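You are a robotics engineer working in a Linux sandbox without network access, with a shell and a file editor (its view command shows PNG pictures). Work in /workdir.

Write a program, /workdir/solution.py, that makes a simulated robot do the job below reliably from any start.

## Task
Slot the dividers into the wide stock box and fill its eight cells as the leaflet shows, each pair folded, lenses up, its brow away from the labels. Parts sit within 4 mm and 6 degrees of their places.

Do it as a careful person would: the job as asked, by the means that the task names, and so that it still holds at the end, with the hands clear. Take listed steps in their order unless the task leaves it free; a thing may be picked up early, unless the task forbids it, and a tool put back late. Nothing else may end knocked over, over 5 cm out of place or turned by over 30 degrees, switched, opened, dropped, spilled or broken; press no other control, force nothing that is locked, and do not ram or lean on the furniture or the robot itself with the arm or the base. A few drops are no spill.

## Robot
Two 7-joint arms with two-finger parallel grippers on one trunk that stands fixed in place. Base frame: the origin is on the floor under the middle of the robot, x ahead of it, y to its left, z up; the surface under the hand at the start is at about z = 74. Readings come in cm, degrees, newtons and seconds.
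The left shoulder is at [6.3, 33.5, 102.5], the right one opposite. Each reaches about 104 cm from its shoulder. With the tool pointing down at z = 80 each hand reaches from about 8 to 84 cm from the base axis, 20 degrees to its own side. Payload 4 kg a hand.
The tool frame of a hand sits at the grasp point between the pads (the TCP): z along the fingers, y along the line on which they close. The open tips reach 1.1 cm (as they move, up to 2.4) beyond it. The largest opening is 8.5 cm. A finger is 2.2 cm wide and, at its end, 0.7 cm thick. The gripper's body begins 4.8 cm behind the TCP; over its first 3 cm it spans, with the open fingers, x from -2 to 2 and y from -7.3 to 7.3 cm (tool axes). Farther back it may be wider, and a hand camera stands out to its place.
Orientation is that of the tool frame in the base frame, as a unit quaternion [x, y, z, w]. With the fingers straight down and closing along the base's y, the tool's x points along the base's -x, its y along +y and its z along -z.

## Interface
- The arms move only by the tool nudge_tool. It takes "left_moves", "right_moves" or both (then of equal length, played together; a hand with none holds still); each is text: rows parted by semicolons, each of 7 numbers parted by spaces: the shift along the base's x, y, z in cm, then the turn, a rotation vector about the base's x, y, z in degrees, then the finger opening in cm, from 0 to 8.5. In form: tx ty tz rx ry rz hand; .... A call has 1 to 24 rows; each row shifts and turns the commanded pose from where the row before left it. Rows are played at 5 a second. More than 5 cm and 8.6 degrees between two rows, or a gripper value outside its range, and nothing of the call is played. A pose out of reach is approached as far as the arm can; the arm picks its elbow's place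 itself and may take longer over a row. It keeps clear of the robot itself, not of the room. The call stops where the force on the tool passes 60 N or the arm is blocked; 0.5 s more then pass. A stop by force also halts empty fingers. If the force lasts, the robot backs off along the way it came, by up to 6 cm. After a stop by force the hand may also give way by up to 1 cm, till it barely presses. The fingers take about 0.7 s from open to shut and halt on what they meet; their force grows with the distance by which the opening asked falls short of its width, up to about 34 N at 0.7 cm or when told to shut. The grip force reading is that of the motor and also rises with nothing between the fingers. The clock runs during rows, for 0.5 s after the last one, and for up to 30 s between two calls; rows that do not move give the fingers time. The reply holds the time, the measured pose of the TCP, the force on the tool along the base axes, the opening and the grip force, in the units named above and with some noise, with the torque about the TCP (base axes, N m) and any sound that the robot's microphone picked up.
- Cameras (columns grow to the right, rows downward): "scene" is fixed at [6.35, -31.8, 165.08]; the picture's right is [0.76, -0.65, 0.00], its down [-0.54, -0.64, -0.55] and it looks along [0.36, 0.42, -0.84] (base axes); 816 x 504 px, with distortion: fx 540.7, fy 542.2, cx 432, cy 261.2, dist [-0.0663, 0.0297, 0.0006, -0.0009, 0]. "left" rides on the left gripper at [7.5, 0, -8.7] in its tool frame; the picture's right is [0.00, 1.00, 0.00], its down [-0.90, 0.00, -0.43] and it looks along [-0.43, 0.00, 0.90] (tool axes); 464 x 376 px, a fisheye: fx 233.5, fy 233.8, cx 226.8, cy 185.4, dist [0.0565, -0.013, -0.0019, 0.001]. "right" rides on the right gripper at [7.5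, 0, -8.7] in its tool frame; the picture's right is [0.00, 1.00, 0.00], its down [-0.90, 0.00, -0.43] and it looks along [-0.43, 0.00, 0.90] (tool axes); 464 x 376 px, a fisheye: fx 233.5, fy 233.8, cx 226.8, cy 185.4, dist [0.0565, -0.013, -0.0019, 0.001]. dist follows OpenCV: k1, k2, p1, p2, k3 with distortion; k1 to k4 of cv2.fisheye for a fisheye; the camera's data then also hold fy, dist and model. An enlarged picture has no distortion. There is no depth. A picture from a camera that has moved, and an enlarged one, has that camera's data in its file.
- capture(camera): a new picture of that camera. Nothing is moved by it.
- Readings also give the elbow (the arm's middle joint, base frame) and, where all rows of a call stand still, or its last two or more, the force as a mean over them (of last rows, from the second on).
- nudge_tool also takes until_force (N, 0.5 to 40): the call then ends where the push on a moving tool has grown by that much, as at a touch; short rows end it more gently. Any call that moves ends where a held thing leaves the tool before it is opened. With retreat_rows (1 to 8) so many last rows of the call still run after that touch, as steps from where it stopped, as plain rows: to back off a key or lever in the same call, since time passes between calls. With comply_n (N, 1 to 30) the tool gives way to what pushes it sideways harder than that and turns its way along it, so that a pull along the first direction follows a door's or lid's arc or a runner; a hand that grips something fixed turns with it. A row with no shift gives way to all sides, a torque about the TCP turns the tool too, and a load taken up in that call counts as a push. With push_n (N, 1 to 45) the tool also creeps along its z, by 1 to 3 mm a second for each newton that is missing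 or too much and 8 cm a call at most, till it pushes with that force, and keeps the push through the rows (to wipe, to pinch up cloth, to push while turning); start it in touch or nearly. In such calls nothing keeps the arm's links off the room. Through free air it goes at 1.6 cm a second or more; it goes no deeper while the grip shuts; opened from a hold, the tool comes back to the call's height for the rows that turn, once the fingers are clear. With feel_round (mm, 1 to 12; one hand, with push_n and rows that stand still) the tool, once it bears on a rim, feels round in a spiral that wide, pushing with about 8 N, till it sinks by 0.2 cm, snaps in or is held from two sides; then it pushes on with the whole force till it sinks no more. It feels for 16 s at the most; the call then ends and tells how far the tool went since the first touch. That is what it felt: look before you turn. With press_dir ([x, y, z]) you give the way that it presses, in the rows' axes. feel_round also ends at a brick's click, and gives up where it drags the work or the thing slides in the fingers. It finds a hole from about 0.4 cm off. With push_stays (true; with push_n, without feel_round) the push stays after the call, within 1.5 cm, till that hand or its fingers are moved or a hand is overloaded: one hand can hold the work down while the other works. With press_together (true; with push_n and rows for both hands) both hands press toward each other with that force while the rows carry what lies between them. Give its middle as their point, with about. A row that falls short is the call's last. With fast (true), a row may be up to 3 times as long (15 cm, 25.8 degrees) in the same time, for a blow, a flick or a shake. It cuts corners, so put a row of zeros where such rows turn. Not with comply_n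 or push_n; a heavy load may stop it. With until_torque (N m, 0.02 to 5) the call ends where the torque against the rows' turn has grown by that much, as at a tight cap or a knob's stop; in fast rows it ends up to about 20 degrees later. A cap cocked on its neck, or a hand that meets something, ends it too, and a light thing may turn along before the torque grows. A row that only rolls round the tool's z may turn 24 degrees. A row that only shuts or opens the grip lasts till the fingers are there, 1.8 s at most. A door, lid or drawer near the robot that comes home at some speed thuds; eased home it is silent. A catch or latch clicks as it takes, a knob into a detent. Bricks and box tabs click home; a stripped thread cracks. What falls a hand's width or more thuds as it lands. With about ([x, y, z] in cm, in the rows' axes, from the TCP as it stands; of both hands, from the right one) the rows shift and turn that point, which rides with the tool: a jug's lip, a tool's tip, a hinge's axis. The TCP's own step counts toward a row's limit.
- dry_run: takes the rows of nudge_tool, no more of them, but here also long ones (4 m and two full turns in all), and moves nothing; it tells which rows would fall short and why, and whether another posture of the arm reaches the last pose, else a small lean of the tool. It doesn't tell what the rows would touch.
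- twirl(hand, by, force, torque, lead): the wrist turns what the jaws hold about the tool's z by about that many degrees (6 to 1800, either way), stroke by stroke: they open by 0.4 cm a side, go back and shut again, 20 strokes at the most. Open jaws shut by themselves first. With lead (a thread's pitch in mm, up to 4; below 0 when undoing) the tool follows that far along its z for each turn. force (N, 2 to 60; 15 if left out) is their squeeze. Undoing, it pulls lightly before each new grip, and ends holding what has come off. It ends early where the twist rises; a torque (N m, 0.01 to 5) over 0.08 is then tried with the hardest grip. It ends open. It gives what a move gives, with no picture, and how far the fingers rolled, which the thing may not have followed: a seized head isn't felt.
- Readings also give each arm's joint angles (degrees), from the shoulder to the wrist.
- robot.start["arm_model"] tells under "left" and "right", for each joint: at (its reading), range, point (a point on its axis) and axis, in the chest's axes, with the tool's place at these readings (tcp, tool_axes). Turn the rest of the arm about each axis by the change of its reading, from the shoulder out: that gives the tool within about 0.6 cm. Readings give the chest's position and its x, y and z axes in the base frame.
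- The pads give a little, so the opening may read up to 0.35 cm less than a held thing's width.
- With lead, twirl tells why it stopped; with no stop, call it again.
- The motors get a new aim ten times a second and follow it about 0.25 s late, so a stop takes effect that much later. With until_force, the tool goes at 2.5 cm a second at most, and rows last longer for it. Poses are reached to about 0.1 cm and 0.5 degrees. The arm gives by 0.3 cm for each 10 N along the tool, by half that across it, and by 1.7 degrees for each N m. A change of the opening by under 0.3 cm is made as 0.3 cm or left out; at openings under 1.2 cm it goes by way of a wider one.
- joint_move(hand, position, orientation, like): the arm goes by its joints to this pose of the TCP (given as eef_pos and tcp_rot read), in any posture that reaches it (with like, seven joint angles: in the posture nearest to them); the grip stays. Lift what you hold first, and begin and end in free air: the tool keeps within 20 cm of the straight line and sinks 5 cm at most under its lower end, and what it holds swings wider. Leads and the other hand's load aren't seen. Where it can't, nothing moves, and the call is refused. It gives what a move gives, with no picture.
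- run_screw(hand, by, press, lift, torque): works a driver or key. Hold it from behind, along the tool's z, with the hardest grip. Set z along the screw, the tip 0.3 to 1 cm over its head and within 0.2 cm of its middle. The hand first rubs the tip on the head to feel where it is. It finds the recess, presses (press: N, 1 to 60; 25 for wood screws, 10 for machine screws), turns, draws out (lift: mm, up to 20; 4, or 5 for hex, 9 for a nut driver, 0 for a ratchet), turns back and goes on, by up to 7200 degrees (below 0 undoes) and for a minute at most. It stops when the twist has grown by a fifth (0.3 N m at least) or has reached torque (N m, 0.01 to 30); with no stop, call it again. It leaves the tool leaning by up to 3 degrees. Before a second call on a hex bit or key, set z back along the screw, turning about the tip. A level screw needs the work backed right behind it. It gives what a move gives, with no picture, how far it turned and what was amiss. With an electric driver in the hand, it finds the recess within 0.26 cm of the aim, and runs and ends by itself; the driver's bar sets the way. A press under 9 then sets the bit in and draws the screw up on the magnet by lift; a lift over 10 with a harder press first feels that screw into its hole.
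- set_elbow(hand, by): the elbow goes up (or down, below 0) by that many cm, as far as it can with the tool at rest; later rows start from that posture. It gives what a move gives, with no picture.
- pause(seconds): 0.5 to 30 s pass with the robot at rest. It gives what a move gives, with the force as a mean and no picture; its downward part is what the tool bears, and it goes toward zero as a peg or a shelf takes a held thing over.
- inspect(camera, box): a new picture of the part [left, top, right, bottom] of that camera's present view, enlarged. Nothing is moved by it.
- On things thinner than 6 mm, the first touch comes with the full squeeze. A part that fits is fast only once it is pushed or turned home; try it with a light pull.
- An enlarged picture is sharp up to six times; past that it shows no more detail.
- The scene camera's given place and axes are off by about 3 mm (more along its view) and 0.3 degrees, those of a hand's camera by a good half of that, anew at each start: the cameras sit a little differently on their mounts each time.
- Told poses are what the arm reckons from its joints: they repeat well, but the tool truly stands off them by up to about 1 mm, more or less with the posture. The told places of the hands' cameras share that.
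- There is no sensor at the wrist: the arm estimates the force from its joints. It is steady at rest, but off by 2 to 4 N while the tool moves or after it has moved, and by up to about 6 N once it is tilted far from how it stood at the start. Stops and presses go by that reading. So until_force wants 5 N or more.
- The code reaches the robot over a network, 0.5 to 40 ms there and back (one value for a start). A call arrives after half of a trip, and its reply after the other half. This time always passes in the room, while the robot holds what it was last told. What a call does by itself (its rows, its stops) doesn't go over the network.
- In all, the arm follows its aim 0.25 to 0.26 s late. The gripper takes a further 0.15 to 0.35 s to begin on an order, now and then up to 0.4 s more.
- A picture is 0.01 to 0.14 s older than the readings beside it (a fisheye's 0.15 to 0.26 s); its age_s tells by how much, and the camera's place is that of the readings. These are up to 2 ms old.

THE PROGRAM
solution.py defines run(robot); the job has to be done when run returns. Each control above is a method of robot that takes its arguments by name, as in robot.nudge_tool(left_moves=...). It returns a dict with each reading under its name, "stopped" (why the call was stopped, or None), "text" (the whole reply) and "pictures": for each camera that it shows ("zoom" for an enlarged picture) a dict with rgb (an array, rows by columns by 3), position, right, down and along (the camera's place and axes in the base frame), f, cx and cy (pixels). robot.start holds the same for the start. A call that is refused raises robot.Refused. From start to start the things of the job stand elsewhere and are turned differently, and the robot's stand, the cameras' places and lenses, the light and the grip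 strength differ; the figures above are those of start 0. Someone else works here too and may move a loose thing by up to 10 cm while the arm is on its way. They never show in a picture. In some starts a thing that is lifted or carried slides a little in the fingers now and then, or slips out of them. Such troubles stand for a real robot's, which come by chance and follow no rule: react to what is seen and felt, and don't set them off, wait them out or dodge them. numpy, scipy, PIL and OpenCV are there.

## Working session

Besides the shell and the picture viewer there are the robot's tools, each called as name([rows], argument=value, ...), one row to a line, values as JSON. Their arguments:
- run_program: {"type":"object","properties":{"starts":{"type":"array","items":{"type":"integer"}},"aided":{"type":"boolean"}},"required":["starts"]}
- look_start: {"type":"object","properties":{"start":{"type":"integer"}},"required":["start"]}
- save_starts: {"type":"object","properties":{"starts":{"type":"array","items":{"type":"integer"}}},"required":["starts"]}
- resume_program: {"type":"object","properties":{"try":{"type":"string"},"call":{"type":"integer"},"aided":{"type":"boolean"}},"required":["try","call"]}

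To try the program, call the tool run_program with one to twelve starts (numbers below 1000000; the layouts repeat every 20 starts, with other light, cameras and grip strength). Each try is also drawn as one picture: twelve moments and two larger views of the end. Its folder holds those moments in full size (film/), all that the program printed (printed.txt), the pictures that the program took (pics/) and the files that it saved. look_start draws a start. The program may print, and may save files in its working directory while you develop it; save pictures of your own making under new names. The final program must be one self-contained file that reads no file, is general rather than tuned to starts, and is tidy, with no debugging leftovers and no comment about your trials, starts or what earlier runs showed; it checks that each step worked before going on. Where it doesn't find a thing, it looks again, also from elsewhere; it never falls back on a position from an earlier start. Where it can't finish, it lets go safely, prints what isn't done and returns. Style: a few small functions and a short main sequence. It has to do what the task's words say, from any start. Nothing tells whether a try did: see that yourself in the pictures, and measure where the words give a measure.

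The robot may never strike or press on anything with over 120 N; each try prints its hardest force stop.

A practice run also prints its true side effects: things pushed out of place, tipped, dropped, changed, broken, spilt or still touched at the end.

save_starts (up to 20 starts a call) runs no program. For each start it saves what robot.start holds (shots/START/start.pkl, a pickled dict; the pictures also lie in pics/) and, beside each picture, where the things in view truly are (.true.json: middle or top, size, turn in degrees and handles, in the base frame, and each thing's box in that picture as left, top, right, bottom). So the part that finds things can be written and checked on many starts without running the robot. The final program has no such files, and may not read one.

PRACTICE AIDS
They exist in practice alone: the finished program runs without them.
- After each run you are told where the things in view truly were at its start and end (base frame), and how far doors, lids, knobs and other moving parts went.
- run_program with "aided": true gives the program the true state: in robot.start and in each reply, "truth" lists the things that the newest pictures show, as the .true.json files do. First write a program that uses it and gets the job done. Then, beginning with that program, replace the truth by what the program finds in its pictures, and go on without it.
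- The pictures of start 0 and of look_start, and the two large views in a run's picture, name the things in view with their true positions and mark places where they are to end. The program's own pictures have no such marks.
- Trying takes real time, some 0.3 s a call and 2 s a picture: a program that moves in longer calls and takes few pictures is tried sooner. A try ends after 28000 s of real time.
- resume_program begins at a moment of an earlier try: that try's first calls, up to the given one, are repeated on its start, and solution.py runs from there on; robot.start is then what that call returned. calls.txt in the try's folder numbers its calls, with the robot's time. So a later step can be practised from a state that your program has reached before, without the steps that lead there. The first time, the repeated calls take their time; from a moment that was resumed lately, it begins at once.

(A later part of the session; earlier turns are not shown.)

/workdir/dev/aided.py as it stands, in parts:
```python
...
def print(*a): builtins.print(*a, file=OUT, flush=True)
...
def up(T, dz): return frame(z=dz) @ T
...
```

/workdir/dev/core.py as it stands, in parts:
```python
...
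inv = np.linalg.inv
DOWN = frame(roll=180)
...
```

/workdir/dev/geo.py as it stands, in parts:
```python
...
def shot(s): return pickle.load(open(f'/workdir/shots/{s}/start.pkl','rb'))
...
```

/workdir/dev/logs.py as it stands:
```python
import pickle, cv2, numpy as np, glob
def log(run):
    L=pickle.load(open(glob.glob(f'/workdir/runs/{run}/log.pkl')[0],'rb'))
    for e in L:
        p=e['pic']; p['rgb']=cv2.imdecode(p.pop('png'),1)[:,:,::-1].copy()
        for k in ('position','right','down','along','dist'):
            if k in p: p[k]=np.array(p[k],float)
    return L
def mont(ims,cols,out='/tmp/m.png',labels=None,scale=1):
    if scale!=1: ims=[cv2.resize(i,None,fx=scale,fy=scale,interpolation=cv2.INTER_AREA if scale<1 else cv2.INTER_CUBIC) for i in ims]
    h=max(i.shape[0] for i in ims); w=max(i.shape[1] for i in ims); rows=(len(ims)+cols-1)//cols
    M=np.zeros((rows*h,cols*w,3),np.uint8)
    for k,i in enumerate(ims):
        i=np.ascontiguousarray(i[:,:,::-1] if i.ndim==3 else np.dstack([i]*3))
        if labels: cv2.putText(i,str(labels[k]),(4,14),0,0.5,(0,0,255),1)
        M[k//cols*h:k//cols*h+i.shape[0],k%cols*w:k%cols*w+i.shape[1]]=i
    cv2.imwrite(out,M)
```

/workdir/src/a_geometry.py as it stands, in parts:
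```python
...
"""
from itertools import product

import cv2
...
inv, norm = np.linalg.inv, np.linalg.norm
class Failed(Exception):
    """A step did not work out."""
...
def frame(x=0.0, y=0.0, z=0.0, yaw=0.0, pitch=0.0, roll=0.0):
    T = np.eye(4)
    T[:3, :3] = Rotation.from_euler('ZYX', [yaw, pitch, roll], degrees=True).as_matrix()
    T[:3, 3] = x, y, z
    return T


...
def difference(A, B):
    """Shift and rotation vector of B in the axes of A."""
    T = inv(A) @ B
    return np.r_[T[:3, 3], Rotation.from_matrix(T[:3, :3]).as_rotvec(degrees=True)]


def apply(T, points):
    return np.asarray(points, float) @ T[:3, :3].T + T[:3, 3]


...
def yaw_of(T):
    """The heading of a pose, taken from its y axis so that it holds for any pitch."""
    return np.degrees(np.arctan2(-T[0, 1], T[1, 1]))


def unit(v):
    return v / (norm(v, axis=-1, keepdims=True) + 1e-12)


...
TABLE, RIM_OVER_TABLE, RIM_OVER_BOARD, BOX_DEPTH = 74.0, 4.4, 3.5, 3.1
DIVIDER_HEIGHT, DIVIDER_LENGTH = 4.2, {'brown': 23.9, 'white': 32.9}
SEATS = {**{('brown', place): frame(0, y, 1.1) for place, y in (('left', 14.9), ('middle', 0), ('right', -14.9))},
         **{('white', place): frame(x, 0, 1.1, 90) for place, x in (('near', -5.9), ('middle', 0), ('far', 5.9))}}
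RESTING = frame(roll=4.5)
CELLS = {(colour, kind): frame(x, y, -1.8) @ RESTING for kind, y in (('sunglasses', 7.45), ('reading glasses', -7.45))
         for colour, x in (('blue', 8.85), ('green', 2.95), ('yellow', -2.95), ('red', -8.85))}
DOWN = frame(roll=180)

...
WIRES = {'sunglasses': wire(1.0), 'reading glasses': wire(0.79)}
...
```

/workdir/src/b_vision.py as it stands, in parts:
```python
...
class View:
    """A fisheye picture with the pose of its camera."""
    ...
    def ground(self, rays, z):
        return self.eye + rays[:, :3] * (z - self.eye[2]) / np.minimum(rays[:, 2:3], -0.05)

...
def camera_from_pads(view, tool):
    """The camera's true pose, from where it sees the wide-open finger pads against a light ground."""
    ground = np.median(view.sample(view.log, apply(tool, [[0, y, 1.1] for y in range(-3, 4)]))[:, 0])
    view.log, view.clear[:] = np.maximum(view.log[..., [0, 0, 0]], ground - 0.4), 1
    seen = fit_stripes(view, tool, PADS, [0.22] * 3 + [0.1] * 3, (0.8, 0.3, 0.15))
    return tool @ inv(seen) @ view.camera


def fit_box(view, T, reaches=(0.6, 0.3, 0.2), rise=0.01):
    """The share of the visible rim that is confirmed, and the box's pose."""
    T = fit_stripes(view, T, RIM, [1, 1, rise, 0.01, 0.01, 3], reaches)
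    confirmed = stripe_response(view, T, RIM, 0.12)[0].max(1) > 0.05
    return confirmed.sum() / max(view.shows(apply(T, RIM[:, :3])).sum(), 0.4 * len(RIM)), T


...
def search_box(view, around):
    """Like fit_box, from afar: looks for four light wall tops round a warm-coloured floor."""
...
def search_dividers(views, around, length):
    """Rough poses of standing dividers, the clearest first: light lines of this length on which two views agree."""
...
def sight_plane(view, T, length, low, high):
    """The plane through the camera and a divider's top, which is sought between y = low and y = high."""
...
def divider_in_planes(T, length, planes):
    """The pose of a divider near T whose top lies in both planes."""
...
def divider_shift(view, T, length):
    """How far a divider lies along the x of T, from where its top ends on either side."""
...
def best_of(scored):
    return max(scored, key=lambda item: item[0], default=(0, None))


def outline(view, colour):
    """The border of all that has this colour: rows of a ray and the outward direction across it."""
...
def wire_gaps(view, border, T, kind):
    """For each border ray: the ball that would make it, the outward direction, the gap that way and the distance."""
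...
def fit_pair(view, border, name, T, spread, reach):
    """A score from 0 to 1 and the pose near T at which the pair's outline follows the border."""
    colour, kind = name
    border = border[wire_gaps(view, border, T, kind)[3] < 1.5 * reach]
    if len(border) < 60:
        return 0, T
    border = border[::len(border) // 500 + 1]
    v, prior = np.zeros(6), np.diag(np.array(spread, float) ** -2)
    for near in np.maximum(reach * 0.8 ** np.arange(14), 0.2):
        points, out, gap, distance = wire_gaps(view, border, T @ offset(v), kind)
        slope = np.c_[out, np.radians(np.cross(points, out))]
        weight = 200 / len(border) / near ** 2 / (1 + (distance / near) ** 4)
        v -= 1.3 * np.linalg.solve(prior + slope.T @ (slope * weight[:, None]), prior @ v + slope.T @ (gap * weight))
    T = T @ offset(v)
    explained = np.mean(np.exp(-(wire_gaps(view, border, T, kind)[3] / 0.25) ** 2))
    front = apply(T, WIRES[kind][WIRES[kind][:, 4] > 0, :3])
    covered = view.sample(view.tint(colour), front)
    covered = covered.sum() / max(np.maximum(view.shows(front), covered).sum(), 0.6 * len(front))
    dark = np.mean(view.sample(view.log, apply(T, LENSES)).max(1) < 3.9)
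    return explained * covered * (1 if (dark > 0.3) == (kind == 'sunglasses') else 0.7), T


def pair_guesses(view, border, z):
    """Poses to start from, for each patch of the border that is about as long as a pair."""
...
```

View /tmp/m.png

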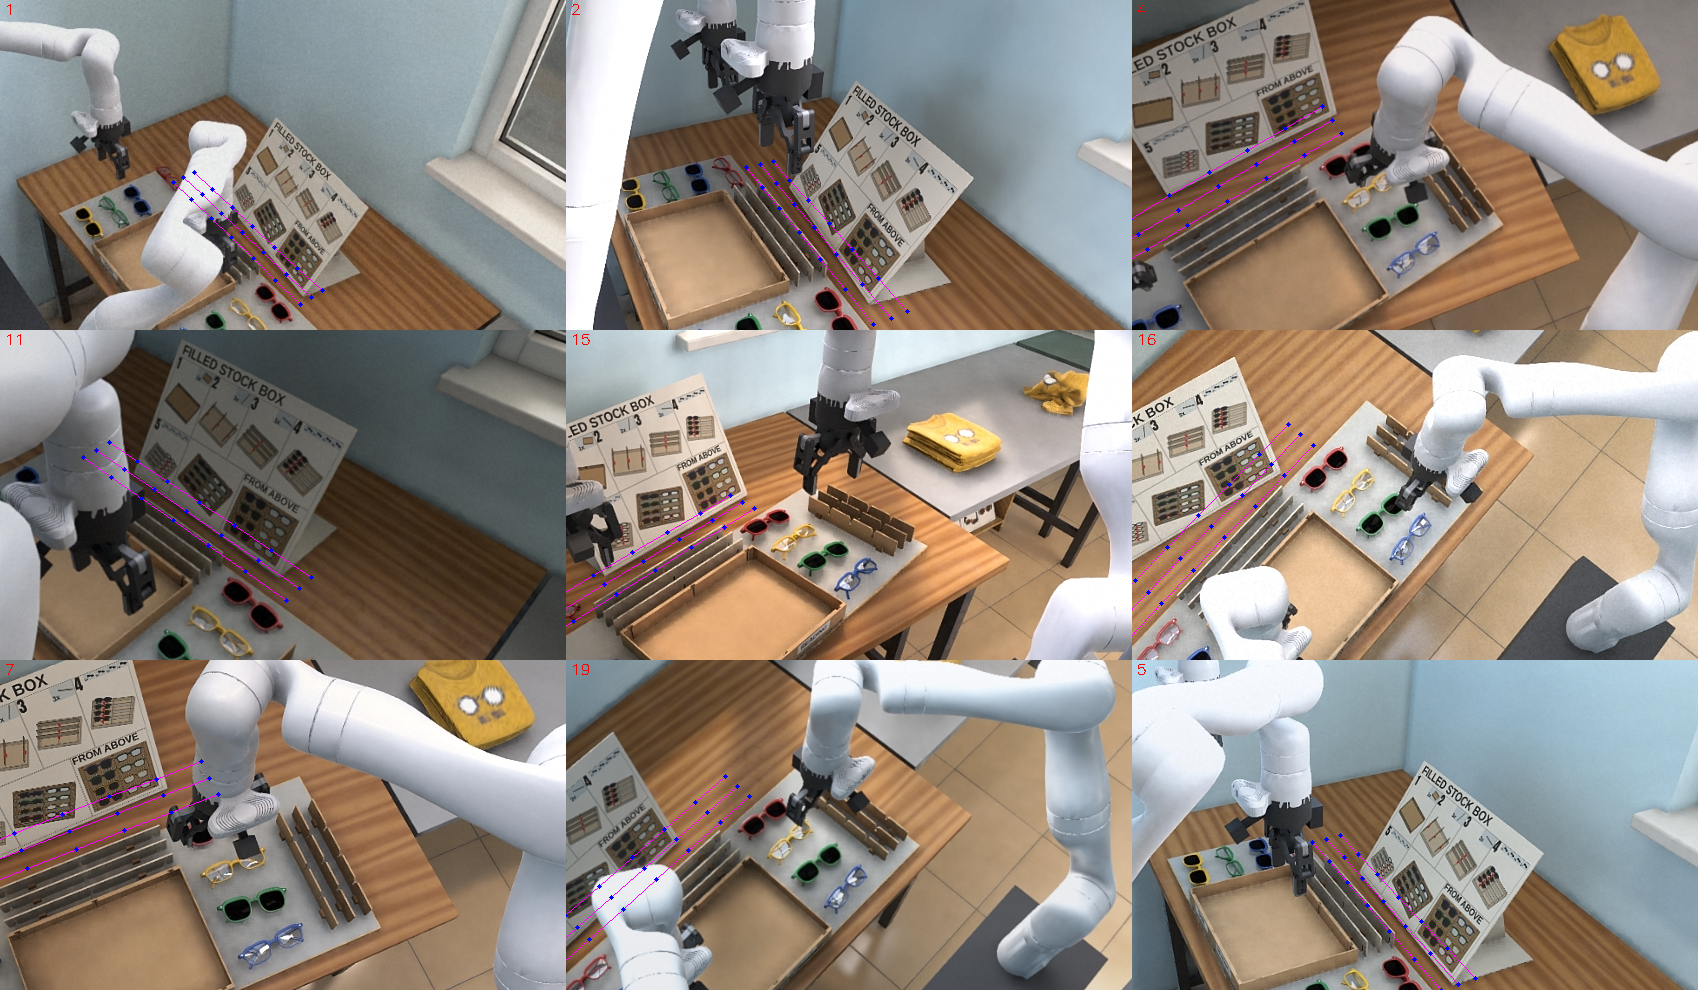

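```bash
cd /workdir; cat > src/c_robot.py <<'EOF'

# ---------------------------------------------------------------- moving

WIDE = 8.5
CAMERA = frame(7.5, 0, -8.7)


class Hand:
    """An arm with its gripper and its camera."""

    def __init__(self, robot, name):
        self.robot, self.name, self.side, self.opening = robot, name, 1 if name == 'left' else -1, WIDE
        self.read(robot.start)
        camera = np.eye(4)
        camera[:3] = np.transpose([robot.start['pictures'][name][k] for k in ('right', 'down', 'along', 'position')])
        self.mount = inv(self.pose) @ camera

    def read(self, reply):
        self.pose = frame(*reply[self.name + '_eef_pos'])
        self.pose[:3, :3] = Rotation.from_quat(reply[self.name + '_tcp_rot']).as_matrix()
        self.width, self.joints = reply[self.name + '_gripper_width'], reply[self.name + '_joint angles']

    def view(self):
        return View(self.robot.capture(camera=self.name)['pictures'][self.name], self.pose @ self.mount)

    def wrist(self, T):
        """The wrist's distance and bearing from the shoulder, and the tool's twist from that bearing."""
        x, y, z = apply(T, [0, 0, -31]) - [6.3, 33.5 * self.side, 102.5]
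        bearing = np.degrees(np.arctan2(y, x))
        return norm([x, y, z]), bearing, (yaw_of(T @ DOWN) - bearing + 180) % 360 - 180

    def swing(self, T):
        """Goes to T by the joints, into a posture with the elbow up and the wrist unwound."""
        _, bearing, twist = self.wrist(T)
        like = np.array([-bearing * self.side, 30, 0, 90, 0, 60, -twist * self.side])
        self.read(self.robot.joint_move(hand=self.name, position=T[:3, 3].tolist(), like=like.tolist(),
                                        orientation=Rotation.from_matrix(T[:3, :3]).as_quat().tolist()))

    def raise_elbow(self):
        if not -30 < self.joints[2] < 40:
            self.read(self.robot.set_elbow(hand=self.name, by=20))

    def rows(self, A, B, step):
        """Rows from A to B that turn the tool the way round that the wrist allows."""
        spin = Rotation.from_euler('z', 1, degrees=True).as_rotvec() * (sum(self.wrist(B)[1:]) - sum(self.wrist(A)[1:]))
        rest = (Rotation.from_matrix(B[:3, :3] @ A[:3, :3].T) * Rotation.from_rotvec(-spin)).as_rotvec()
        shift = B[:3, 3] - A[:3, 3]
        n = int(max(norm(shift) / step, np.degrees(norm(spin) + norm(rest)) / 8)) + 1
        turns = [Rotation.from_rotvec(rest * t) * Rotation.from_rotvec(spin * t) for t in np.linspace(0, 1, n + 1)]
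        return [[*shift / n, *(b * a.inv()).as_rotvec(degrees=True)] for a, b in zip(turns, turns[1:])]

    def play(self, rows, **limits):
        for i in range(0, len(rows), 24):
            text = '; '.join(' '.join(f'{v:.4f}' for v in (*row, self.opening)) for row in rows[i:i + 24])
            reply = self.robot.nudge_tool(**{self.name + '_moves': text}, **limits)
            self.read(reply)
            if reply['stopped']:
                return False
        return True

    def go(self, *poses, step=4.0, **limits):
        """Moves through these poses and tells whether it came to the last one without a stop."""
        rows = [row for A, B in zip((self.pose, *poses), poses) for row in self.rows(A, B, step)]
        return self.play(rows, **limits) and norm(self.pose[:3, 3] - poses[-1][:3, 3]) < 0.5

    def move(self, *poses, step=4.0):
        """Moves through free air and comes to rest."""
        if not self.go(*poses, poses[-1], step=step):
            raise Failed(f'the {self.name} hand was stopped on its way')

    def feel(self, *poses):
        """Goes down through these poses till it bears on something; returns the height that is left."""
        for _ in range(3):
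            before = self.pose[2, 3]
            if self.go(*poses, step=0.8, until_force=7) or before - self.pose[2, 3] < 0.15:
                break
            poses = [T for T in poses if T[2, 3] < self.pose[2, 3] + 0.05] or poses[-1:]
            if self.pose[2, 3] - poses[-1][2, 3] < 0.5:
                break
        return self.pose[2, 3] - poses[-1][2, 3]

    def grip(self, opening):
        self.opening = opening
        self.play([[0] * 6] * 3)

    def let_go(self):
        """Opens just enough and backs out along the fingers."""
        if not self.opening:
            self.grip(max(self.width + 0.6, DIVIDER_OPENING))
        back = self.pose @ frame(z=-4)
        self.go(back, up(back, 4), step=2)


class Bench:
    """The two hands, of which one works at a time, and what they have seen."""

    def __init__(self, robot):
        self.hands = [Hand(robot, 'right'), Hand(robot, 'left')]
        self.hand, self.box, self.views = self.hands[0], None, []
        self.seen, self.spares, self.spots = {}, {}, []

    def allows(self, hand, *poses):
        """Whether the hand reaches these poses and stays away from where the other one waits."""
        for T in poses:
            stretch, _, twist = hand.wrist(T)
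            if not (27 < stretch < 71.8 and abs(twist) < 160 and hand.side * (inv(self.box) @ T)[1, 3] > -22.5):
                return False
        return True

    def rise(self, hand, height):
        if hand.pose[2, 3] < height - 2:
            hand.move(up(hand.pose, height - hand.pose[2, 3]), step=2)

    def park(self, hand):
        self.rise(hand, self.box[2, 3] + 8)
        y = apply(self.box, [38 - self.box[0, 3], 42 * hand.side, 0])[1]
        hand.move(up(hand.pose, max(0, self.box[2, 3] + 14 - hand.pose[2, 3])), frame(38, y, self.box[2, 3] + 20) @ DOWN)

    def travel(self, hand, opening, *poses, height=8.0):
        """Goes up to this height over the rim, across to the first pose and on through the others."""
        if hand is not self.hand:
            self.park(self.hand)
            self.hand = hand
        height += self.box[2, 3]
        self.rise(hand, height)
        hand.raise_elbow()
        hand.opening = opening
        hand.move(*(up(T, height - T[2, 3]) for T in (hand.pose, poses[0]) if T[2, 3] < height - 0.5), *poses)

    def look(self, T, aside=0.0, height=21.0, hands=None):
        """A view from above T, heading along its x; the camera leans where the arm would not reach otherwise."""
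        options = []
        for hand, lean, roll in product(hands or self.hands, (0, 15, -15, 30, 45), (0, 15, -15)):
            eye = frame(*T[:3, 3], yaw_of(T)) @ frame(-height * np.tan(np.radians(lean)), aside, height, roll=roll)
            tool = eye @ frame(pitch=-14 - lean) @ DOWN @ inv(CAMERA)
            if self.allows(hand, tool):
                options.append((-abs(lean) - 0.8 * abs(roll) - 10 * (hand is not self.hand), (hand, tool)))
        if not options:
            raise Failed('no hand can look there')
        hand, tool = best_of(options)[1]
        self.travel(hand, WIDE, tool)
        return self.glance()

    def glance(self):
        """A view from where the working hand is; over the box it also updates the box's pose."""
        view = self.hand.view()
        x, y, z = apply(inv(self.box), view.eye)
        if abs(x) < 16 and abs(y) < 17 and z > 13:
            support, T = fit_box(view, self.box)
            if support < 0.7:
                support, T = search_box(view, self.box)
            if support > 0.8:
                self.box = T
        return view

    def find_box(self):
        for x, y, z in ((43, 17, 104), (50, 17, 110), (43, 32, 110)):
            for hand in self.hands:
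                hand.swing(frame(x, y * hand.side, z, pitch=-12) @ DOWN)
                hand.grip(WIDE)
            around = frame(x, 0, TABLE + RIM_OVER_TABLE)
            support, T = best_of(search_box(hand.view(), around) for hand in self.hands)
            if support > 0.8:
                self.box = T
                return self.park(self.hands[1])
        raise Failed('the box is not to be seen')

    def calibrate(self):
        """Finds how each camera sits on its hand, with the box's floor as the ground for the finger pads."""
        for hand in self.hands:
            view = self.look(self.box @ frame(9, 4 * hand.side), height=20, hands=[hand])
            hand.mount = inv(hand.pose) @ camera_from_pads(view, hand.pose)
            support, T = fit_box(hand.view(), self.box, rise=0.1)
            if support < 0.8:
                raise Failed(f'the {hand.name} camera does not confirm the box')
            self.box = T

    def survey(self):
        """Looks over the whole table, each time from other places."""
        shift = np.random.default_rng().uniform(-4, 4, 2) if self.views else (0, 0)
        self.views = []
        for y, x in ((28, 2), (42, 2), (42, 16), (28, 16), (0, 16), (0, 2), (-28, 2), (-28, 16), (-42, 16), (-42, 2)):
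            with suppress(Failed):
                self.views.append(self.look(self.box @ frame(x + shift[0], y + shift[1] * (abs(y) < 40)), height=24))
EOF
cat > src/d_steps.py <<'EOF'

# ---------------------------------------------------------------- the dividers

def is_home(T, place, slack):
    """Whether T lies within this many mm of its place, and within one and a half times as many degrees."""
    error = difference(place, T)
    return norm(error[:3]) < slack / 10 and norm(error[3:]) < 1.5 * slack


def in_box(bench, T):
    return np.all(abs((inv(bench.box) @ T)[:2, 3]) < (13.2, 17.7))


def next_spare(bench, kind):
    """The rough pose of the divider of this kind that stands nearest to the box."""
    around = bench.box @ frame(z=DIVIDER_HEIGHT - RIM_OVER_BOARD, yaw=yaw_of(SEATS[kind, 'middle']))
    for again in (kind in bench.spares, True):
        if not bench.spares.get(kind):
            if again:
                bench.survey()
            found = [T for T in search_dividers(bench.views, around, DIVIDER_LENGTH[kind]) if not in_box(bench, T)]
            bench.spares[kind] = sorted(found[:4], key=lambda T: norm(difference(around, T)[:2]))
        if bench.spares[kind]:
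            return bench.spares[kind].pop(0)
    raise Failed(f'no {kind} divider is to be seen')


def plan_divider(bench, kind, T, seat):
    """A hand, which way round it faces along the divider, and its grasp, clear of the crossing dividers."""
    options = []
    shifts = (0, -3, -6) if kind == 'brown' else (-2.2, 2.7, -6, 6, -9)
    for hand, yaw, shift, pitch in product(bench.hands, (0, 180), shifts, (15, 25, 35)):
        facing, grasp = frame(yaw=yaw), frame(shift, 0, -2, pitch=-pitch) @ DOWN @ frame(z=-2.4)
        poses = [up(place @ facing @ grasp, height) for place in (T, seat) for height in (0, LIFT)]
        if bench.allows(hand, *poses):
            cost = abs(shift) + pitch / 5 + (hand is not bench.hand) + max(abs(hand.wrist(P)[2]) for P in poses) / 40
            options.append((-cost, (hand, facing, grasp)))
    if not options:
        raise Failed(f'no hand reaches the {kind} divider and its place')
    return best_of(options)[1]


def measure_divider(bench, kind, T, hands, aside):
    """The pose of the divider near T, from one view beside it and one straight over it."""
    length, (_, y, _) = DIVIDER_LENGTH[kind], (inv(bench.box) @ T)[:3, 3]
    toward = -bench.box[:3, 0] if kind == 'white' else bench.box[:3, 1] * (-1 if -18 < y < -5 else 1)
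    side, seated = np.sign(T[:3, 1] @ toward), in_box(bench, T)
    span = sorted([0.6 * side, -1.6 * side]) if seated else (-1.3, 1.3)
    planes = [sight_plane(bench.look(T, side * aside, hands=hands), T, length, *span)]
    view = bench.look(T, hands=hands)
    planes.append(sight_plane(view, T, length, *((-0.6, 0.6) if seated else span)))
    T = divider_in_planes(T, length, planes)
    if not DIVIDER_HEIGHT - RIM_OVER_TABLE - 0.5 < T[2, 3] - bench.box[2, 3] < 4:
        raise Failed(f'what shows there is no standing {kind} divider')
    return T if seated else T @ frame(divider_shift(view, T, length))


def take_divider(bench, hand, tool):
    bench.travel(hand, DIVIDER_OPENING, up(tool, 6), up(tool, 3))
    if hand.feel(up(tool, 2.8), tool) > 0.5:
        raise Failed('the fingers did not come down beside the divider')
    hand.grip(0)
    if not 0.1 < hand.width < 0.6:
        raise Failed('the fingers did not close on the divider')
    hand.move(up(tool, LIFT), step=2)


def insert_divider(hand, kind, seat, grasp, short):
    """Lets the end that hangs lower in first, leans it on its wall and levels the other end in; tells if it went home."""
    low = -1 if grasp[0, 3] > 0 else 1
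    tilt = np.degrees(1.7 / DIVIDER_LENGTH[kind])
    way = [seat @ frame(low * x, 0, z - DIVIDER_HEIGHT, pitch=low * pitch) @ frame(z=DIVIDER_HEIGHT) @ grasp
           for x, z, pitch in ((-0.2, 6.5, tilt), (-0.2, 3.25, tilt), (0.2, 3.25, tilt), (0.2, 2.3, 0), (0.1, 2, 0),
                               (0.1, short, 0))]
    hand.move(way[0])
    return hand.feel(*way) + short < 0.9


def slot_divider(bench, kind, place):
    """Brings a divider to its seat, and measures that it stands there."""
    T = rack = None
    for attempt in range(ATTEMPTS):
        try:
            if T is None:
                T = next_spare(bench, kind)
            hand, facing, grasp = plan_divider(bench, kind, T, bench.box @ SEATS[kind, place])
            rough, T = T, None if attempt % 3 == 2 else T
            T = measure_divider(bench, kind, rough @ facing, None if in_box(bench, rough) else [hand],
                                (7, 5, 9)[attempt % 3]) @ facing
            if is_home(T, bench.box @ SEATS[kind, place], 3):
                return
            if not in_box(bench, T):
                rack = T
            take_divider(bench, hand, T @ facing @ grasp)
            hand.move(up(bench.box @ SEATS[kind, place] @ facing @ grasp, LIFT - 0.4))
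            bench.glance()
            T = bench.box @ SEATS[kind, place]
            if not insert_divider(hand, kind, T @ facing, grasp, 0.4 if place in ('left', 'right') else -0.2):
                T = rack
                hand.move(up(bench.box @ SEATS[kind, place] @ facing @ grasp, LIFT), up(T @ facing @ grasp, LIFT + 0.4))
                hand.feel(T @ facing @ grasp)
        except Failed as failure:
            print(f'{place} {kind} divider: {failure}')
        bench.clear()
    raise Failed(f'the {place} {kind} divider is not in its place')
EOF
```

```text
(no output)
```

```bash
cd /workdir; python - <<'EOF'
import re
p='src/a_geometry.py'; s=open(p).read()
s=s.replace("from itertools import product\n","from contextlib import suppress\nfrom itertools import product\n")
s=s.replace('''def unit(v):''','''def pitch_of(T):
    return np.degrees(np.arctan2(-T[2, 0], T[2, 2]))


def unit(v):''')
s=s.replace('''RESTING = frame(roll=4.5)
CELLS = {(colour, kind): frame(x, y, -1.8) @ RESTING for kind, y in (('sunglasses', 7.45), ('reading glasses', -7.45))
         for colour, x in (('blue', 8.85), ('green', 2.95), ('yellow', -2.95), ('red', -8.85))}
''','''ROWS = {'blue': 8.85, 'green': 2.95, 'yellow': -2.95, 'red': -8.85}
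COLUMNS = {'sunglasses': 7.45, 'reading glasses': -7.45}
RESTING, PAIR_HEIGHT = frame(roll=4.5), 1.3
CELLS = {(colour, kind): frame(ROWS[colour], COLUMNS[kind], PAIR_HEIGHT - BOX_DEPTH) @ RESTING
         for kind in COLUMNS for colour in ROWS}
''')
s+='''WALLS = np.vstack([np.linspace((x, -16.7, top - z), (x, 16.7, top - z), 90) for z in (0.15, 1.4, 2.6)
                   for x, top in ((-12, 0), (-11.8, 0), (-5.9, 1.1), (0, 1.1), (5.9, 1.1), (11.8, 0), (12, 0))] +
                  [np.linspace((-12, y, top - z), (12, y, top - z), 70) for z in (0.15, 1.4, 2.6)
                   for y, top in ((-16.7, 0), (-14.9, 1.1), (0, 1.1), (14.9, 1.1), (16.7, 0))])
'''
open(p,'w').write(s)

p='src/b_vision.py'; s=open(p).read()
s=s.replace('''    return explained * covered * (1 if (dark > 0.3) == (kind == 'sunglasses') else 0.7), T
''','''    doubt = 0.4 if abs(unit(view.eye - T[:3, 3]) @ T[:3, 2]) > 0.5 else 0.8
    return explained * covered * (1 if (dark > 0.3) == (kind == 'sunglasses') else doubt), T
''')
s+='''

def search_pair(view, name, z, *starts):
    """Like fit_pair, for the best of all that the view shows at about this height."""
    border = outline(view, name[0])
    score, T = best_of(fit_pair(view, border, name, T, [1.5, 1.5, 1, 5, 20, 10], 1.5)
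                       for T in (*starts, *pair_guesses(view, border, z)))
    return fit_pair(view, border, name, T, [0.5, 0.5, 0.5, 5, 10, 5], 0.5) if score else (0, None)
'''
open(p,'w').write(s)

p='src/c_robot.py'; s=open(p).read()
s=s.replace('''WIDE = 8.5
''','''WIDE, PAIR_OPENING, DIVIDER_OPENING, LIFT = 8.5, 5.7, 1.4, 7.8
''')
s=s.replace('''        self.robot, self.name, self.side, self.opening = robot, name, 1 if name == 'left' else -1, WIDE
''','''        self.robot, self.name, self.side = robot, name, 1 if name == 'left' else -1
        self.opening, self.source = WIDE, None
''')
s=s.replace('''        spin = Rotation.from_euler('z', 1, degrees=True).as_rotvec() * (sum(self.wrist(B)[1:]) - sum(self.wrist(A)[1:]))
''','''        spin = np.radians([0, 0, sum(self.wrist(B)[1:]) - sum(self.wrist(A)[1:])])
''')
a=s.index("    def let_go(self):"); b=s.index("class Bench")
s=s[:a]+'''    def take(self, narrowest, widest):
        self.grip(0)
        if not narrowest < self.width < widest:
            raise Failed('the fingers did not close on it')
        self.source = self.pose

    def let_go(self):
        """Opens just enough and backs out along the fingers."""
        self.source = None
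        if not self.opening:
            self.grip(max(self.width + 0.55, DIVIDER_OPENING))
        if self.pose[2, 3] < TABLE + LIFT + 2:
            back = self.pose @ frame(z=-4)
            self.go(back, up(back, 4), step=2)

    def put_back(self):
        """Returns what the fingers still hold to where it was taken, and lets go."""
        if self.source is not None:
            self.grip(0)
            if self.width > 0.1:
                over = up(self.source, LIFT)
                self.go(up(self.pose, max(0, over[2, 3] - self.pose[2, 3])), over)
                self.feel(self.source)
        self.let_go()


'''+s[b:]
open(p,'w').write(s)
EOF
cat > src/d_steps.py <<'EOF'

# ---------------------------------------------------------------- the dividers

ATTEMPTS = 7


def in_box(bench, T):
    return np.all(abs((inv(bench.box) @ T)[:2, 3]) < (13.2, 17.7))


def next_spare(bench, kind):
    """The rough pose of the divider of this kind that stands nearest to the box."""
    around = bench.box @ frame(z=DIVIDER_HEIGHT - RIM_OVER_BOARD, yaw=yaw_of(SEATS[kind, 'middle']))
    if not bench.spares.get(kind):
        if kind in bench.spares:
            bench.survey()
        found = [T for T in search_dividers(bench.views, around, DIVIDER_LENGTH[kind]) if not in_box(bench, T)]
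        bench.spares[kind] = sorted(found[:4], key=lambda T: norm(difference(around, T)[:2]))
    if not bench.spares[kind]:
        raise Failed('none is to be seen')
    return bench.spares[kind].pop(0)


def plan_divider(bench, kind, T, seat):
    """A hand, which way round it faces along the divider, and its grasp, clear of the crossing dividers."""
    options = []
    shifts = (0, -3, -6) if kind == 'brown' else (-2.2, 2.7, -6, 6, -9)
    for hand, yaw, shift, pitch in product(bench.hands, (0, 180), shifts, (15, 25, 35)):
        facing, grasp = frame(yaw=yaw), frame(shift, 0, -2, pitch=-pitch) @ DOWN @ frame(z=-2.4)
        poses = [up(place @ facing @ grasp, height) for place in (T, seat) for height in (0, LIFT)]
        if bench.allows(hand, *poses):
            cost = abs(shift) + pitch / 5 + (hand is not bench.hand) + max(abs(hand.wrist(P)[2]) for P in poses) / 40
            options.append((-cost, (hand, facing, grasp)))
    if not options:
        raise Failed('no hand reaches both it and its place')
    return best_of(options)[1]


def locate_divider(bench, kind, T, hand):
    """The pose of the divider near T, from one view beside it and one straight over it."""
    length, seated, y = DIVIDER_LENGTH[kind], in_box(bench, T), (inv(bench.box) @ T)[1, 3]
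    open_side = -bench.box[:3, 0] if kind == 'white' else bench.box[:3, 1] * (-1 if seated and y < -5 else 1)
    side, hands = np.sign(T[:3, 1] @ open_side), None if seated else [hand]
    spans = (sorted([0.6 * side, -1.4 * side]), (-0.6, 0.6)) if seated else ((-1.3, 1.3),) * 2
    for aside, height in ((7, 21), (5, 19), (8, 24)):
        with suppress(Failed):
            beside = sight_plane(bench.look(T, side * aside, height, hands), T, length, *spans[0])
            view = bench.look(T, 0, height, hands)
            found = divider_in_planes(T, length, [beside, sight_plane(view, T, length, *spans[1])])
            if DIVIDER_HEIGHT - RIM_OVER_TABLE - 0.5 < found[2, 3] - bench.box[2, 3] < 4:
                return found if seated else found @ frame(divider_shift(view, found, length))
    raise Failed('it does not stand where it was')


def is_seated(T, seat, length):
    return abs(apply(inv(seat) @ T, [[-length / 2, 0, 0], [length / 2, 0, 0]])[:, 1:]).max() < 0.5


def take_divider(bench, hand, tool):
    bench.travel(hand, DIVIDER_OPENING, up(tool, 7), up(tool, 3))
    if hand.feel(up(tool, 2.8), tool) > 0.5:
        raise Failed('the fingers did not come down beside it')
    hand.take(0.1, 0.6)
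    hand.move(up(tool, LIFT), step=2)


def insert_divider(bench, kind, place, facing, grasp):
    """Lets the end that hangs lower in first, leans it on its wall, and levels the other end in."""
    hand, low, tilt = bench.hand, -1 if grasp[0, 3] > 0 else 1, np.degrees(1.7 / DIVIDER_LENGTH[kind])
    short = 0.4 if place in ('left', 'right') else -0.2  # next to a wall the fingers need the room over the rim
    hand.move(up(bench.box @ SEATS[kind, place] @ facing @ grasp, LIFT - 0.4))
    bench.glance()
    foot = bench.box @ SEATS[kind, place] @ facing @ frame(z=-DIVIDER_HEIGHT)
    way = [foot @ frame(low * x, 0, z, pitch=low * pitch) @ frame(z=DIVIDER_HEIGHT) @ grasp for x, z, pitch in (
        (-0.2, 6.5, tilt), (-0.2, 3.25, tilt), (0.2, 3.25, tilt), (0.2, 2.3, 0), (0.1, 2, 0), (0.1, short, 0))]
    hand.move(way[0])
    if hand.feel(*way) + short > 0.9 or hand.width < 0.1:
        raise Failed('it did not go down')
    hand.let_go()


def slot_divider(bench, kind, place):
    """Brings a divider to its seat and measures that it stands there."""
    T = rack = None
    for _ in range(ATTEMPTS):
        try:
            rough, T = next_spare(bench, kind) if T is None else T, None
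            hand, facing, grasp = plan_divider(bench, kind, rough, bench.box @ SEATS[kind, place])
            T = locate_divider(bench, kind, rough @ facing, hand) @ facing
            if is_seated(T, bench.box @ SEATS[kind, place], DIVIDER_LENGTH[kind]):
                return
            rack = rack if in_box(bench, T) else T
            take_divider(bench, hand, T @ facing @ grasp)
            T, hand.source = rack, rack @ facing @ grasp
            insert_divider(bench, kind, place, facing, grasp)
            T = bench.box @ SEATS[kind, place]
        except Failed as failure:
            print(f'{place} {kind} divider: {failure}')
            bench.hand.put_back()
    raise Failed(f'the {place} {kind} divider is not in its place')


# ---------------------------------------------------------------- the glasses

TIP, DEPTH, JAW = 2.05, 0.8, PAIR_OPENING / 2
# Pad, rib, links and body with camera, in the tool's axes: x from, x to, |y| from, |y| to, and z of the front face.
GRIPPER = np.array([(-1.1, 1.1, JAW, JAW + 0.75, TIP), (-0.75, 0.75, JAW, JAW + 1.35, TIP - 0.6),
                    (-2, 2, JAW, JAW + 3.3, TIP - 4.7), (-4.5, 10, -4.5, 4.5, -6.8)])
CORNERS = np.array([(x, y * side, part[4]) for part in GRIPPER[2:] for x in part[:2] for y in part[2:4] for side in (1, -1)] +
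                   [(x, y, -31) for x in (-5, 5) for y in (-5, 5)])


def distances(tool, points):
    """How far each point stays from the gripper as it comes in along its fingers to this pose."""
    x, y, z = apply(inv(tool), points).T[:, :, None]
    sides = GRIPPER[:, 0] - x, x - GRIPPER[:, 1], GRIPPER[:, 2] - abs(y), abs(y) - GRIPPER[:, 3], z - GRIPPER[:, 4]
    return np.max(sides, axis=0).min(1)


def crowding(bench, tool):
    """A cost for tilting the tool and for coming near the table, the cells' walls or the leaflet behind the racks."""
    tool = inv(bench.box) @ tool
    x, y, z = apply(tool, CORNERS).T
    walls = WALLS[norm(WALLS - tool[:3, 3], axis=1) < 13]
    room = min(distances(tool, walls).min(initial=1) - 0.15, z.min() + RIM_OVER_BOARD - 0.5)
    leaflet = np.minimum(x - 26 - z / 2, (30 - abs(y)) / 2).max().clip(0, 5)
    return np.degrees(np.arccos(min(1, -tool[2, 2]))) / 20 + shortage(room) + leaflet / 2


def shortage(room):
    return 8 * max(0.15 - room, 0) + 60 * max(-0.15 - room, 0)


def pair_grasps(T, kind):
    """Costs and ways to take one lens between the nose gap and the outer rim, leaning away from the end of the cell."""
    lying = 15 * round(pitch_of(T) / 15)
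    for side, x, lean, pitch, flip in product((1, -1), (-1.3, -0.8, -1.7), (9.5, 4, 15), range(-60, 61, 15), (0, 180)):
        depth = DEPTH - 0.9 * abs(np.sin(np.radians(pitch)) * np.cos(np.radians(lying)))
        grasp = (frame(x, 3.4 * side, 0.45, roll=lean * side - 2) @ frame(pitch=pitch - lying) @ frame(yaw=flip) @
                 DOWN @ frame(z=depth - TIP))
        room = (distances(grasp, WIRES[kind][:, :3]) - WIRES[kind][:, 3]).min()
        yield shortage(room + 0.15) + 0.6 * (x != -1.3) + 0.6 * (lean != 9.5), grasp


def resting_places(bench, T, kind):
    """Where to put down a pair that cannot go to its cell in one grasp: on a spot that was freed, or righted in place."""
    spots = [frame(*S[:3, 3], yaw_of(bench.box)) for S in bench.spots[:4]]
    balls = WIRES[kind]
    if abs(pitch_of(T)) > 35 and not in_box(bench, T):
        spots.append(frame(*T[:2, 3], (apply(T, balls[:, :3])[:, 2] - balls[:, 3]).min() + PAIR_HEIGHT, yaw_of(T)))
    for pitch in (0, 25, 90 * np.sign(pitch_of(T))):
        lying = frame(pitch=pitch) @ RESTING
        height = (balls[:, 3] - apply(lying, balls[:, :3])[:, 2]).max() - PAIR_HEIGHT
        yield [spot @ frame(z=height) @ lying for spot in spots]


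def plan_pair(bench, name, T, view, tried):
    """A hand, a grasp and a resting place for a pair; the place is None where it can go straight to its cell."""
    border = np.vstack([outline(view, colour) for colour in ROWS])
    others = view.ground(border[wire_gaps(view, border, T, name[1])[3] > 0.6], T[2, 3] + 0.4)
    others = others[norm(others - T[:3, 3], axis=1) < 12]
    picks = []
    for cost, grasp in pair_grasps(T, name[1]):
        cost += crowding(bench, T @ grasp) + min(np.sum(distances(T @ grasp, others) < 0.2) / 5, 4)
        cost += sum(norm(difference(grasp, old) / [1, 1, 1, 20, 20, 500]) < 0.3 for old in tried)
        picks += [(cost + abs(hand.wrist(T @ grasp)[2]) / 150 + 0.3 * (hand is not bench.hand), hand, grasp)
                  for hand in bench.hands if cost < 12 and bench.allows(hand, T @ grasp, up(T @ grasp, LIFT))]
    for places in ([None], *resting_places(bench, T, name[1])):
        options = []
        for (cost, hand, grasp), place in product(picks, places):
            tool = (bench.box @ CELLS[name] if place is None else place) @ grasp
            if bench.allows(hand, tool, up(tool, LIFT)) and (crowded := crowding(bench, tool)) < 4:
                options.append((-cost - crowded - abs(hand.wrist(tool)[2]) / 150, (hand, grasp, place)))
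        if options:
            return best_of(options)[1]
    raise Failed('no hand can take it where it lies')


def places_to_look(bench, name):
    """Where a pair was last seen, then where the survey shows one like it, then where a new survey does."""
    if name in bench.seen:
        yield bench.seen.pop(name)
    for again in (False, True):
        if again:
            bench.survey()
        found = [search_pair(view, name, bench.box[2, 3] - RIM_OVER_BOARD + PAIR_HEIGHT) for view in bench.views]
        while (best := best_of(found))[0] > 0.3:
            yield best[1]
            found = [(score, T) for score, T in found if score and norm(difference(T, best[1])[:3]) > 4]


def locate_pair(bench, name):
    """The pose of a pair, measured from straight above it, and that view."""
    for T in places_to_look(bench, name):
        for height in (21, 20, 19):
            with suppress(Failed):
                view = bench.look(frame(*T[:3, 3], yaw_of(bench.box)), height=height)
                score, found = search_pair(view, name, T[2, 3], T)
                if score < 0.4:
                    break
                moved, T = norm(found[:3, 3] - T[:3, 3]), found
                if moved < 1.5 and score > 0.65:
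                    bench.seen[name] = T
                    return T, view
    raise Failed('it is not to be seen')


def confirm_pair(hand, name, T):
    """The pose of a pair from close by; it has to be where it was seen from above."""
    view = hand.view()
    score, found = fit_pair(view, outline(view, name[0]), name, T, [0.3, 0.3, 0.1, 2, 4, 3], 0.6)
    if score < 0.45 or norm(difference(T, found)[:3]) > 0.6:
        raise Failed('it has moved')
    return found


def take_pair(bench, hand, name, T, grasp):
    bench.travel(hand, PAIR_OPENING, T @ grasp @ frame(z=-7), T @ grasp @ frame(z=-2.8))
    T = confirm_pair(hand, name, T)
    if hand.feel(T @ grasp @ frame(z=-2.6), T @ grasp) > 0.4:
        raise Failed('the fingers did not come down beside its lens')
    confirm_pair(hand, name, T)
    hand.take(4.3, 5.5)
    hand.move(up(hand.pose, bench.box[2, 3] + CARRY - T[2, 3]), step=2)


def held_grasps(view, hand, name, grasp):
    """The grasp as the camera shows it, and the same with the pair's sag between the pads partly left uncorrected."""
    border, pads = outline(view, name[0]), frame(z=TIP - DEPTH)
    starts = [hand.pose @ pads @ frame(pitch=sag) @ inv(grasp @ pads) for sag in (0, 20, -20, 45, -45)]
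    score, T = best_of(fit_pair(view, border, name, T, [0.5, 0.3, 0.5, 5, 15, 5], 0.7) for T in starts)
    actual = inv(T) @ hand.pose if score > 0.4 else grasp
    sag = difference(grasp, actual)[4]
    return [actual @ pads @ frame(pitch=-sag * share) @ inv(pads) for share in (0, 0.5, 1)]


def set_pair_down(bench, name, grasp, place):
    """Lowers the held pair by touch into its cell, or onto a resting place."""
    hand = bench.hand
    for _ in range(3):
        target = bench.box @ CELLS[name] if place is None else place
        over = up(target @ grasp, bench.box[2, 3] + CARRY - target[2, 3])
        hand.move(up(hand.pose, max(0, over[2, 3] - hand.pose[2, 3])), over)
        grasps = held_grasps(bench.glance(), hand, name, grasp)
        target = bench.box @ CELLS[name] if place is None else place
        tool = min((target @ actual for actual in grasps), key=lambda T: crowding(bench, T))
        hand.move(up(tool, 5.5))
        if hand.feel(up(tool, 5.3), up(tool, -0.1)) < (0.8 if place is None else 1.5):
            bench.seen[name] = target
            return hand.let_go()
    raise Failed('it did not go down')


def is_home(T, cell, slack):
    error = difference(cell, T)
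    return norm(error[:3] * [1, 1, 0.5]) < slack and norm(error[3:]) < 16 * slack


def fill_cell(bench, name):
    """Brings a pair to its cell until it is measured to lie there; tells whether it does."""
    tried = []
    for attempt in range(ATTEMPTS):
        try:
            T, view = locate_pair(bench, name)
            if is_home(T, bench.box @ CELLS[name], 0.25 if attempt in (1, 2) else 0.33):
                return True
            hand, grasp, place = plan_pair(bench, name, T, view, tried)
            tried.append(grasp)
            take_pair(bench, hand, name, T, grasp)
            set_pair_down(bench, name, grasp, place)
            bench.spots = [S for S in bench.spots if place is None or norm(difference(S, place)[:2]) > 4]
            if not in_box(bench, T) and abs(pitch_of(T)) < 10:
                bench.spots.append(T)
        except Failed as failure:
            print(f'{" ".join(name)}: {failure}')
            bench.hand.put_back()
    return False


# ---------------------------------------------------------------- the job

def do_job(bench):
    bench.find_box()
    bench.calibrate()
    bench.survey()
    for kind, place in SEATS:
        slot_divider(bench, kind, place)
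    for kind in COLUMNS:
        for name in [(colour, kind) for colour in ROWS if not fill_cell(bench, (colour, kind))]:
            fill_cell(bench, name)
    missing = [' '.join(name) for name in CELLS if not fill_cell(bench, name)]
    if missing:
        raise Failed('not in their cells: ' + ', '.join(missing))


def run(robot):
    bench = Bench(robot)
    try:
        do_job(bench)
        print('Done: all dividers and all pairs are in their places.')
    except (Failed, robot.Refused) as failure:
        print(f'The box is not finished: {failure}.')
    with suppress(Failed, robot.Refused):
        bench.hand.put_back()
        if bench.box is not None:
            bench.park(bench.hand)
EOF
sed -i 's/^TIP, DEPTH, JAW = 2.05, 0.8, PAIR_OPENING \/ 2/TIP, DEPTH, JAW, CARRY = 2.05, 0.8, PAIR_OPENING \/ 2, 4.8/' src/d_steps.py
cat > dev/t14.py <<'EOF'
import sys,time,os; sys.path.insert(0,'dev')
from logs import *; from geo import *
for f in ('a_geometry','b_vision','c_robot','d_steps'): exec(open(f'src/{f}.py').read())
np.set_printoptions(precision=2,suppress=True,linewidth=150)
class R: start=shot(0)
b=Bench(R); b.box=frame(45,0,78.4)
for kind in COLUMNS:
  for colour in ('blue','green','red'):
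    cell=b.box@CELLS[colour,kind]
    L=sorted([(c+crowding(b,cell@g),c,i,g) for i,(c,g) in enumerate(pair_grasps(cell,kind))],key=lambda t:t[:3])
    P=list(product((1, -1), (-1.3, -0.8, -1.7), (9.5, 4, 15), range(-60, 61, 15), (0, 180)))
    print(kind,colour)
    for t in [t for t in L if P[t[2]][4]==0][:9]:
        g=t[3]; print('  %.2f %.2f'%t[:2],P[t[2]],'own %.2f'%(distances(g,WIRES[kind][:,:3])-WIRES[kind][:,3]).min(),'wall %.2f'%(distances(CELLS[colour,kind]@g,WALLS).min()-.15))
EOF
python dev/t14.py
```

```text
sunglasses blue
  2.78 1.63 (1, -1.3, 15, 15, 0) own -0.13 wall 0.16
  4.07 2.83 (1, -0.8, 15, 15, 0) own -0.20 wall 0.14
  4.54 2.47 (1, -0.8, 15, 0, 0) own -0.16 wall -0.00
  4.66 2.16 (1, -1.3, 15, 30, 0) own -0.20 wall 0.05
  4.70 1.53 (1, -1.7, 15, 15, 0) own -0.04 wall -0.10
  4.74 0.82 (1, -1.3, 9.5, 30, 0) own -0.10 wall -0.14
  4.78 2.23 (1, -1.7, 15, 30, 0) own -0.13 wall 0.05
  5.08 0.00 (1, -1.3, 9.5, 0, 0) own 0.02 wall -0.18
  5.43 1.54 (1, -0.8, 9.5, 15, 0) own -0.12 wall -0.16
sunglasses green
  2.78 1.63 (1, -1.3, 15, 15, 0) own -0.13 wall 0.15
  4.04 2.83 (1, -0.8, 15, 15, 0) own -0.20 wall 0.14
  4.54 2.47 (1, -0.8, 15, 0, 0) own -0.16 wall 0.00
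  4.70 1.53 (1, -1.7, 15, 15, 0) own -0.04 wall -0.10
  4.74 0.82 (1, -1.3, 9.5, 30, 0) own -0.10 wall -0.14
  5.08 0.00 (1, -1.3, 9.5, 0, 0) own 0.02 wall -0.18
  5.20 1.54 (1, -0.8, 9.5, 15, 0) own -0.12 wall -0.15
  5.30 0.71 (1, -1.7, 9.5, 30, 0) own -0.01 wall -0.16
  5.49 2.24 (-1, -1.7, 15, 15, 0) own -0.13 wall -0.13
sunglasses red
  2.17 1.17 (1, -1.3, 15, 0, 0) own -0.07 wall 0.13
  2.97 1.63 (1, -1.3, 15, 15, 0) own -0.13 wall 0.13
  3.14 2.00 (1, -0.8, 15, -15, 0) own -0.10 wall 0.15
  3.28 1.20 (1, -1.7, 15, 0, 0) own 0.02 wall 0.00
  3.48 2.47 (1, -0.8, 15, 0, 0) own -0.16 wall 0.13
  3.67 0.00 (1, -1.3, 9.5, -15, 0) own 0.05 wall -0.15
  3.99 2.83 (1, -0.8, 15, 15, 0) own -0.20 wall 0.15
  4.41 1.53 (1, -1.7, 15, 15, 0) own -0.04 wall -0.07
  4.46 1.55 (-1, -1.7, 15, 0, 0) own -0.04 wall -0.13
reading glasses blue
  2.66 1.52 (1, -1.3, 15, 15, 0) own -0.11 wall 0.16
  4.10 2.86 (1, -0.8, 15, 15, 0) own -0.21 wall 0.14
  4.35 1.25 (1, -1.7, 15, 15, 0) own -0.01 wall -0.09
  4.48 2.41 (1, -0.8, 15, 0, 0) own -0.15 wall -0.00
  4.53 2.18 (1, -1.3, 15, 30, 0) own -0.20 wall 0.07
  4.53 2.12 (1, -1.7, 15, 30, 0) own -0.11 wall 0.06
  4.74 0.82 (1, -1.3, 9.5, 30, 0) own -0.10 wall -0.14
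  5.08 0.00 (1, -1.3, 9.5, 0, 0) own 0.04 wall -0.18
  5.21 1.95 (-1, -1.7, 15, 15, 0) own -0.09 wall -0.13
reading glasses green
  2.66 1.52 (1, -1.3, 15, 15, 0) own -0.11 wall 0.15
  4.07 2.86 (1, -0.8, 15, 15, 0) own -0.21 wall 0.14
  4.35 1.25 (1, -1.7, 15, 15, 0) own -0.01 wall -0.09
  4.48 2.41 (1, -0.8, 15, 0, 0) own -0.15 wall 0.00
  4.86 0.82 (1, -1.3, 9.5, 30, 0) own -0.10 wall -0.15
  5.08 0.00 (1, -1.3, 9.5, 0, 0) own 0.04 wall -0.18
  5.20 0.60 (1, -1.7, 9.5, 30, 0) own 0.01 wall -0.16
  5.21 1.95 (-1, -1.7, 15, 15, 0) own -0.09 wall -0.13
  5.23 1.56 (1, -0.8, 9.5, 15, 0) own -0.12 wall -0.15
reading glasses red
  1.94 0.93 (1, -1.3, 15, 0, 0) own -0.04 wall 0.13
  2.85 1.52 (1, -1.3, 15, 15, 0) own -0.11 wall 0.13
  2.99 1.84 (1, -0.8, 15, -15, 0) own -0.08 wall 0.15
  3.28 1.20 (1, -1.7, 15, 0, 0) own 0.07 wall 0.00
  3.42 2.41 (1, -0.8, 15, 0, 0) own -0.15 wall 0.13
  3.67 0.00 (1, -1.3, 9.5, -15, 0) own 0.08 wall -0.15
  4.02 2.86 (1, -0.8, 15, 15, 0) own -0.21 wall 0.15
  4.21 1.30 (-1, -1.7, 15, 0, 0) own -0.01 wall -0.13
  4.26 1.35 (-1, -1.3, 15, 0, 0) own -0.09 wall -0.13
```

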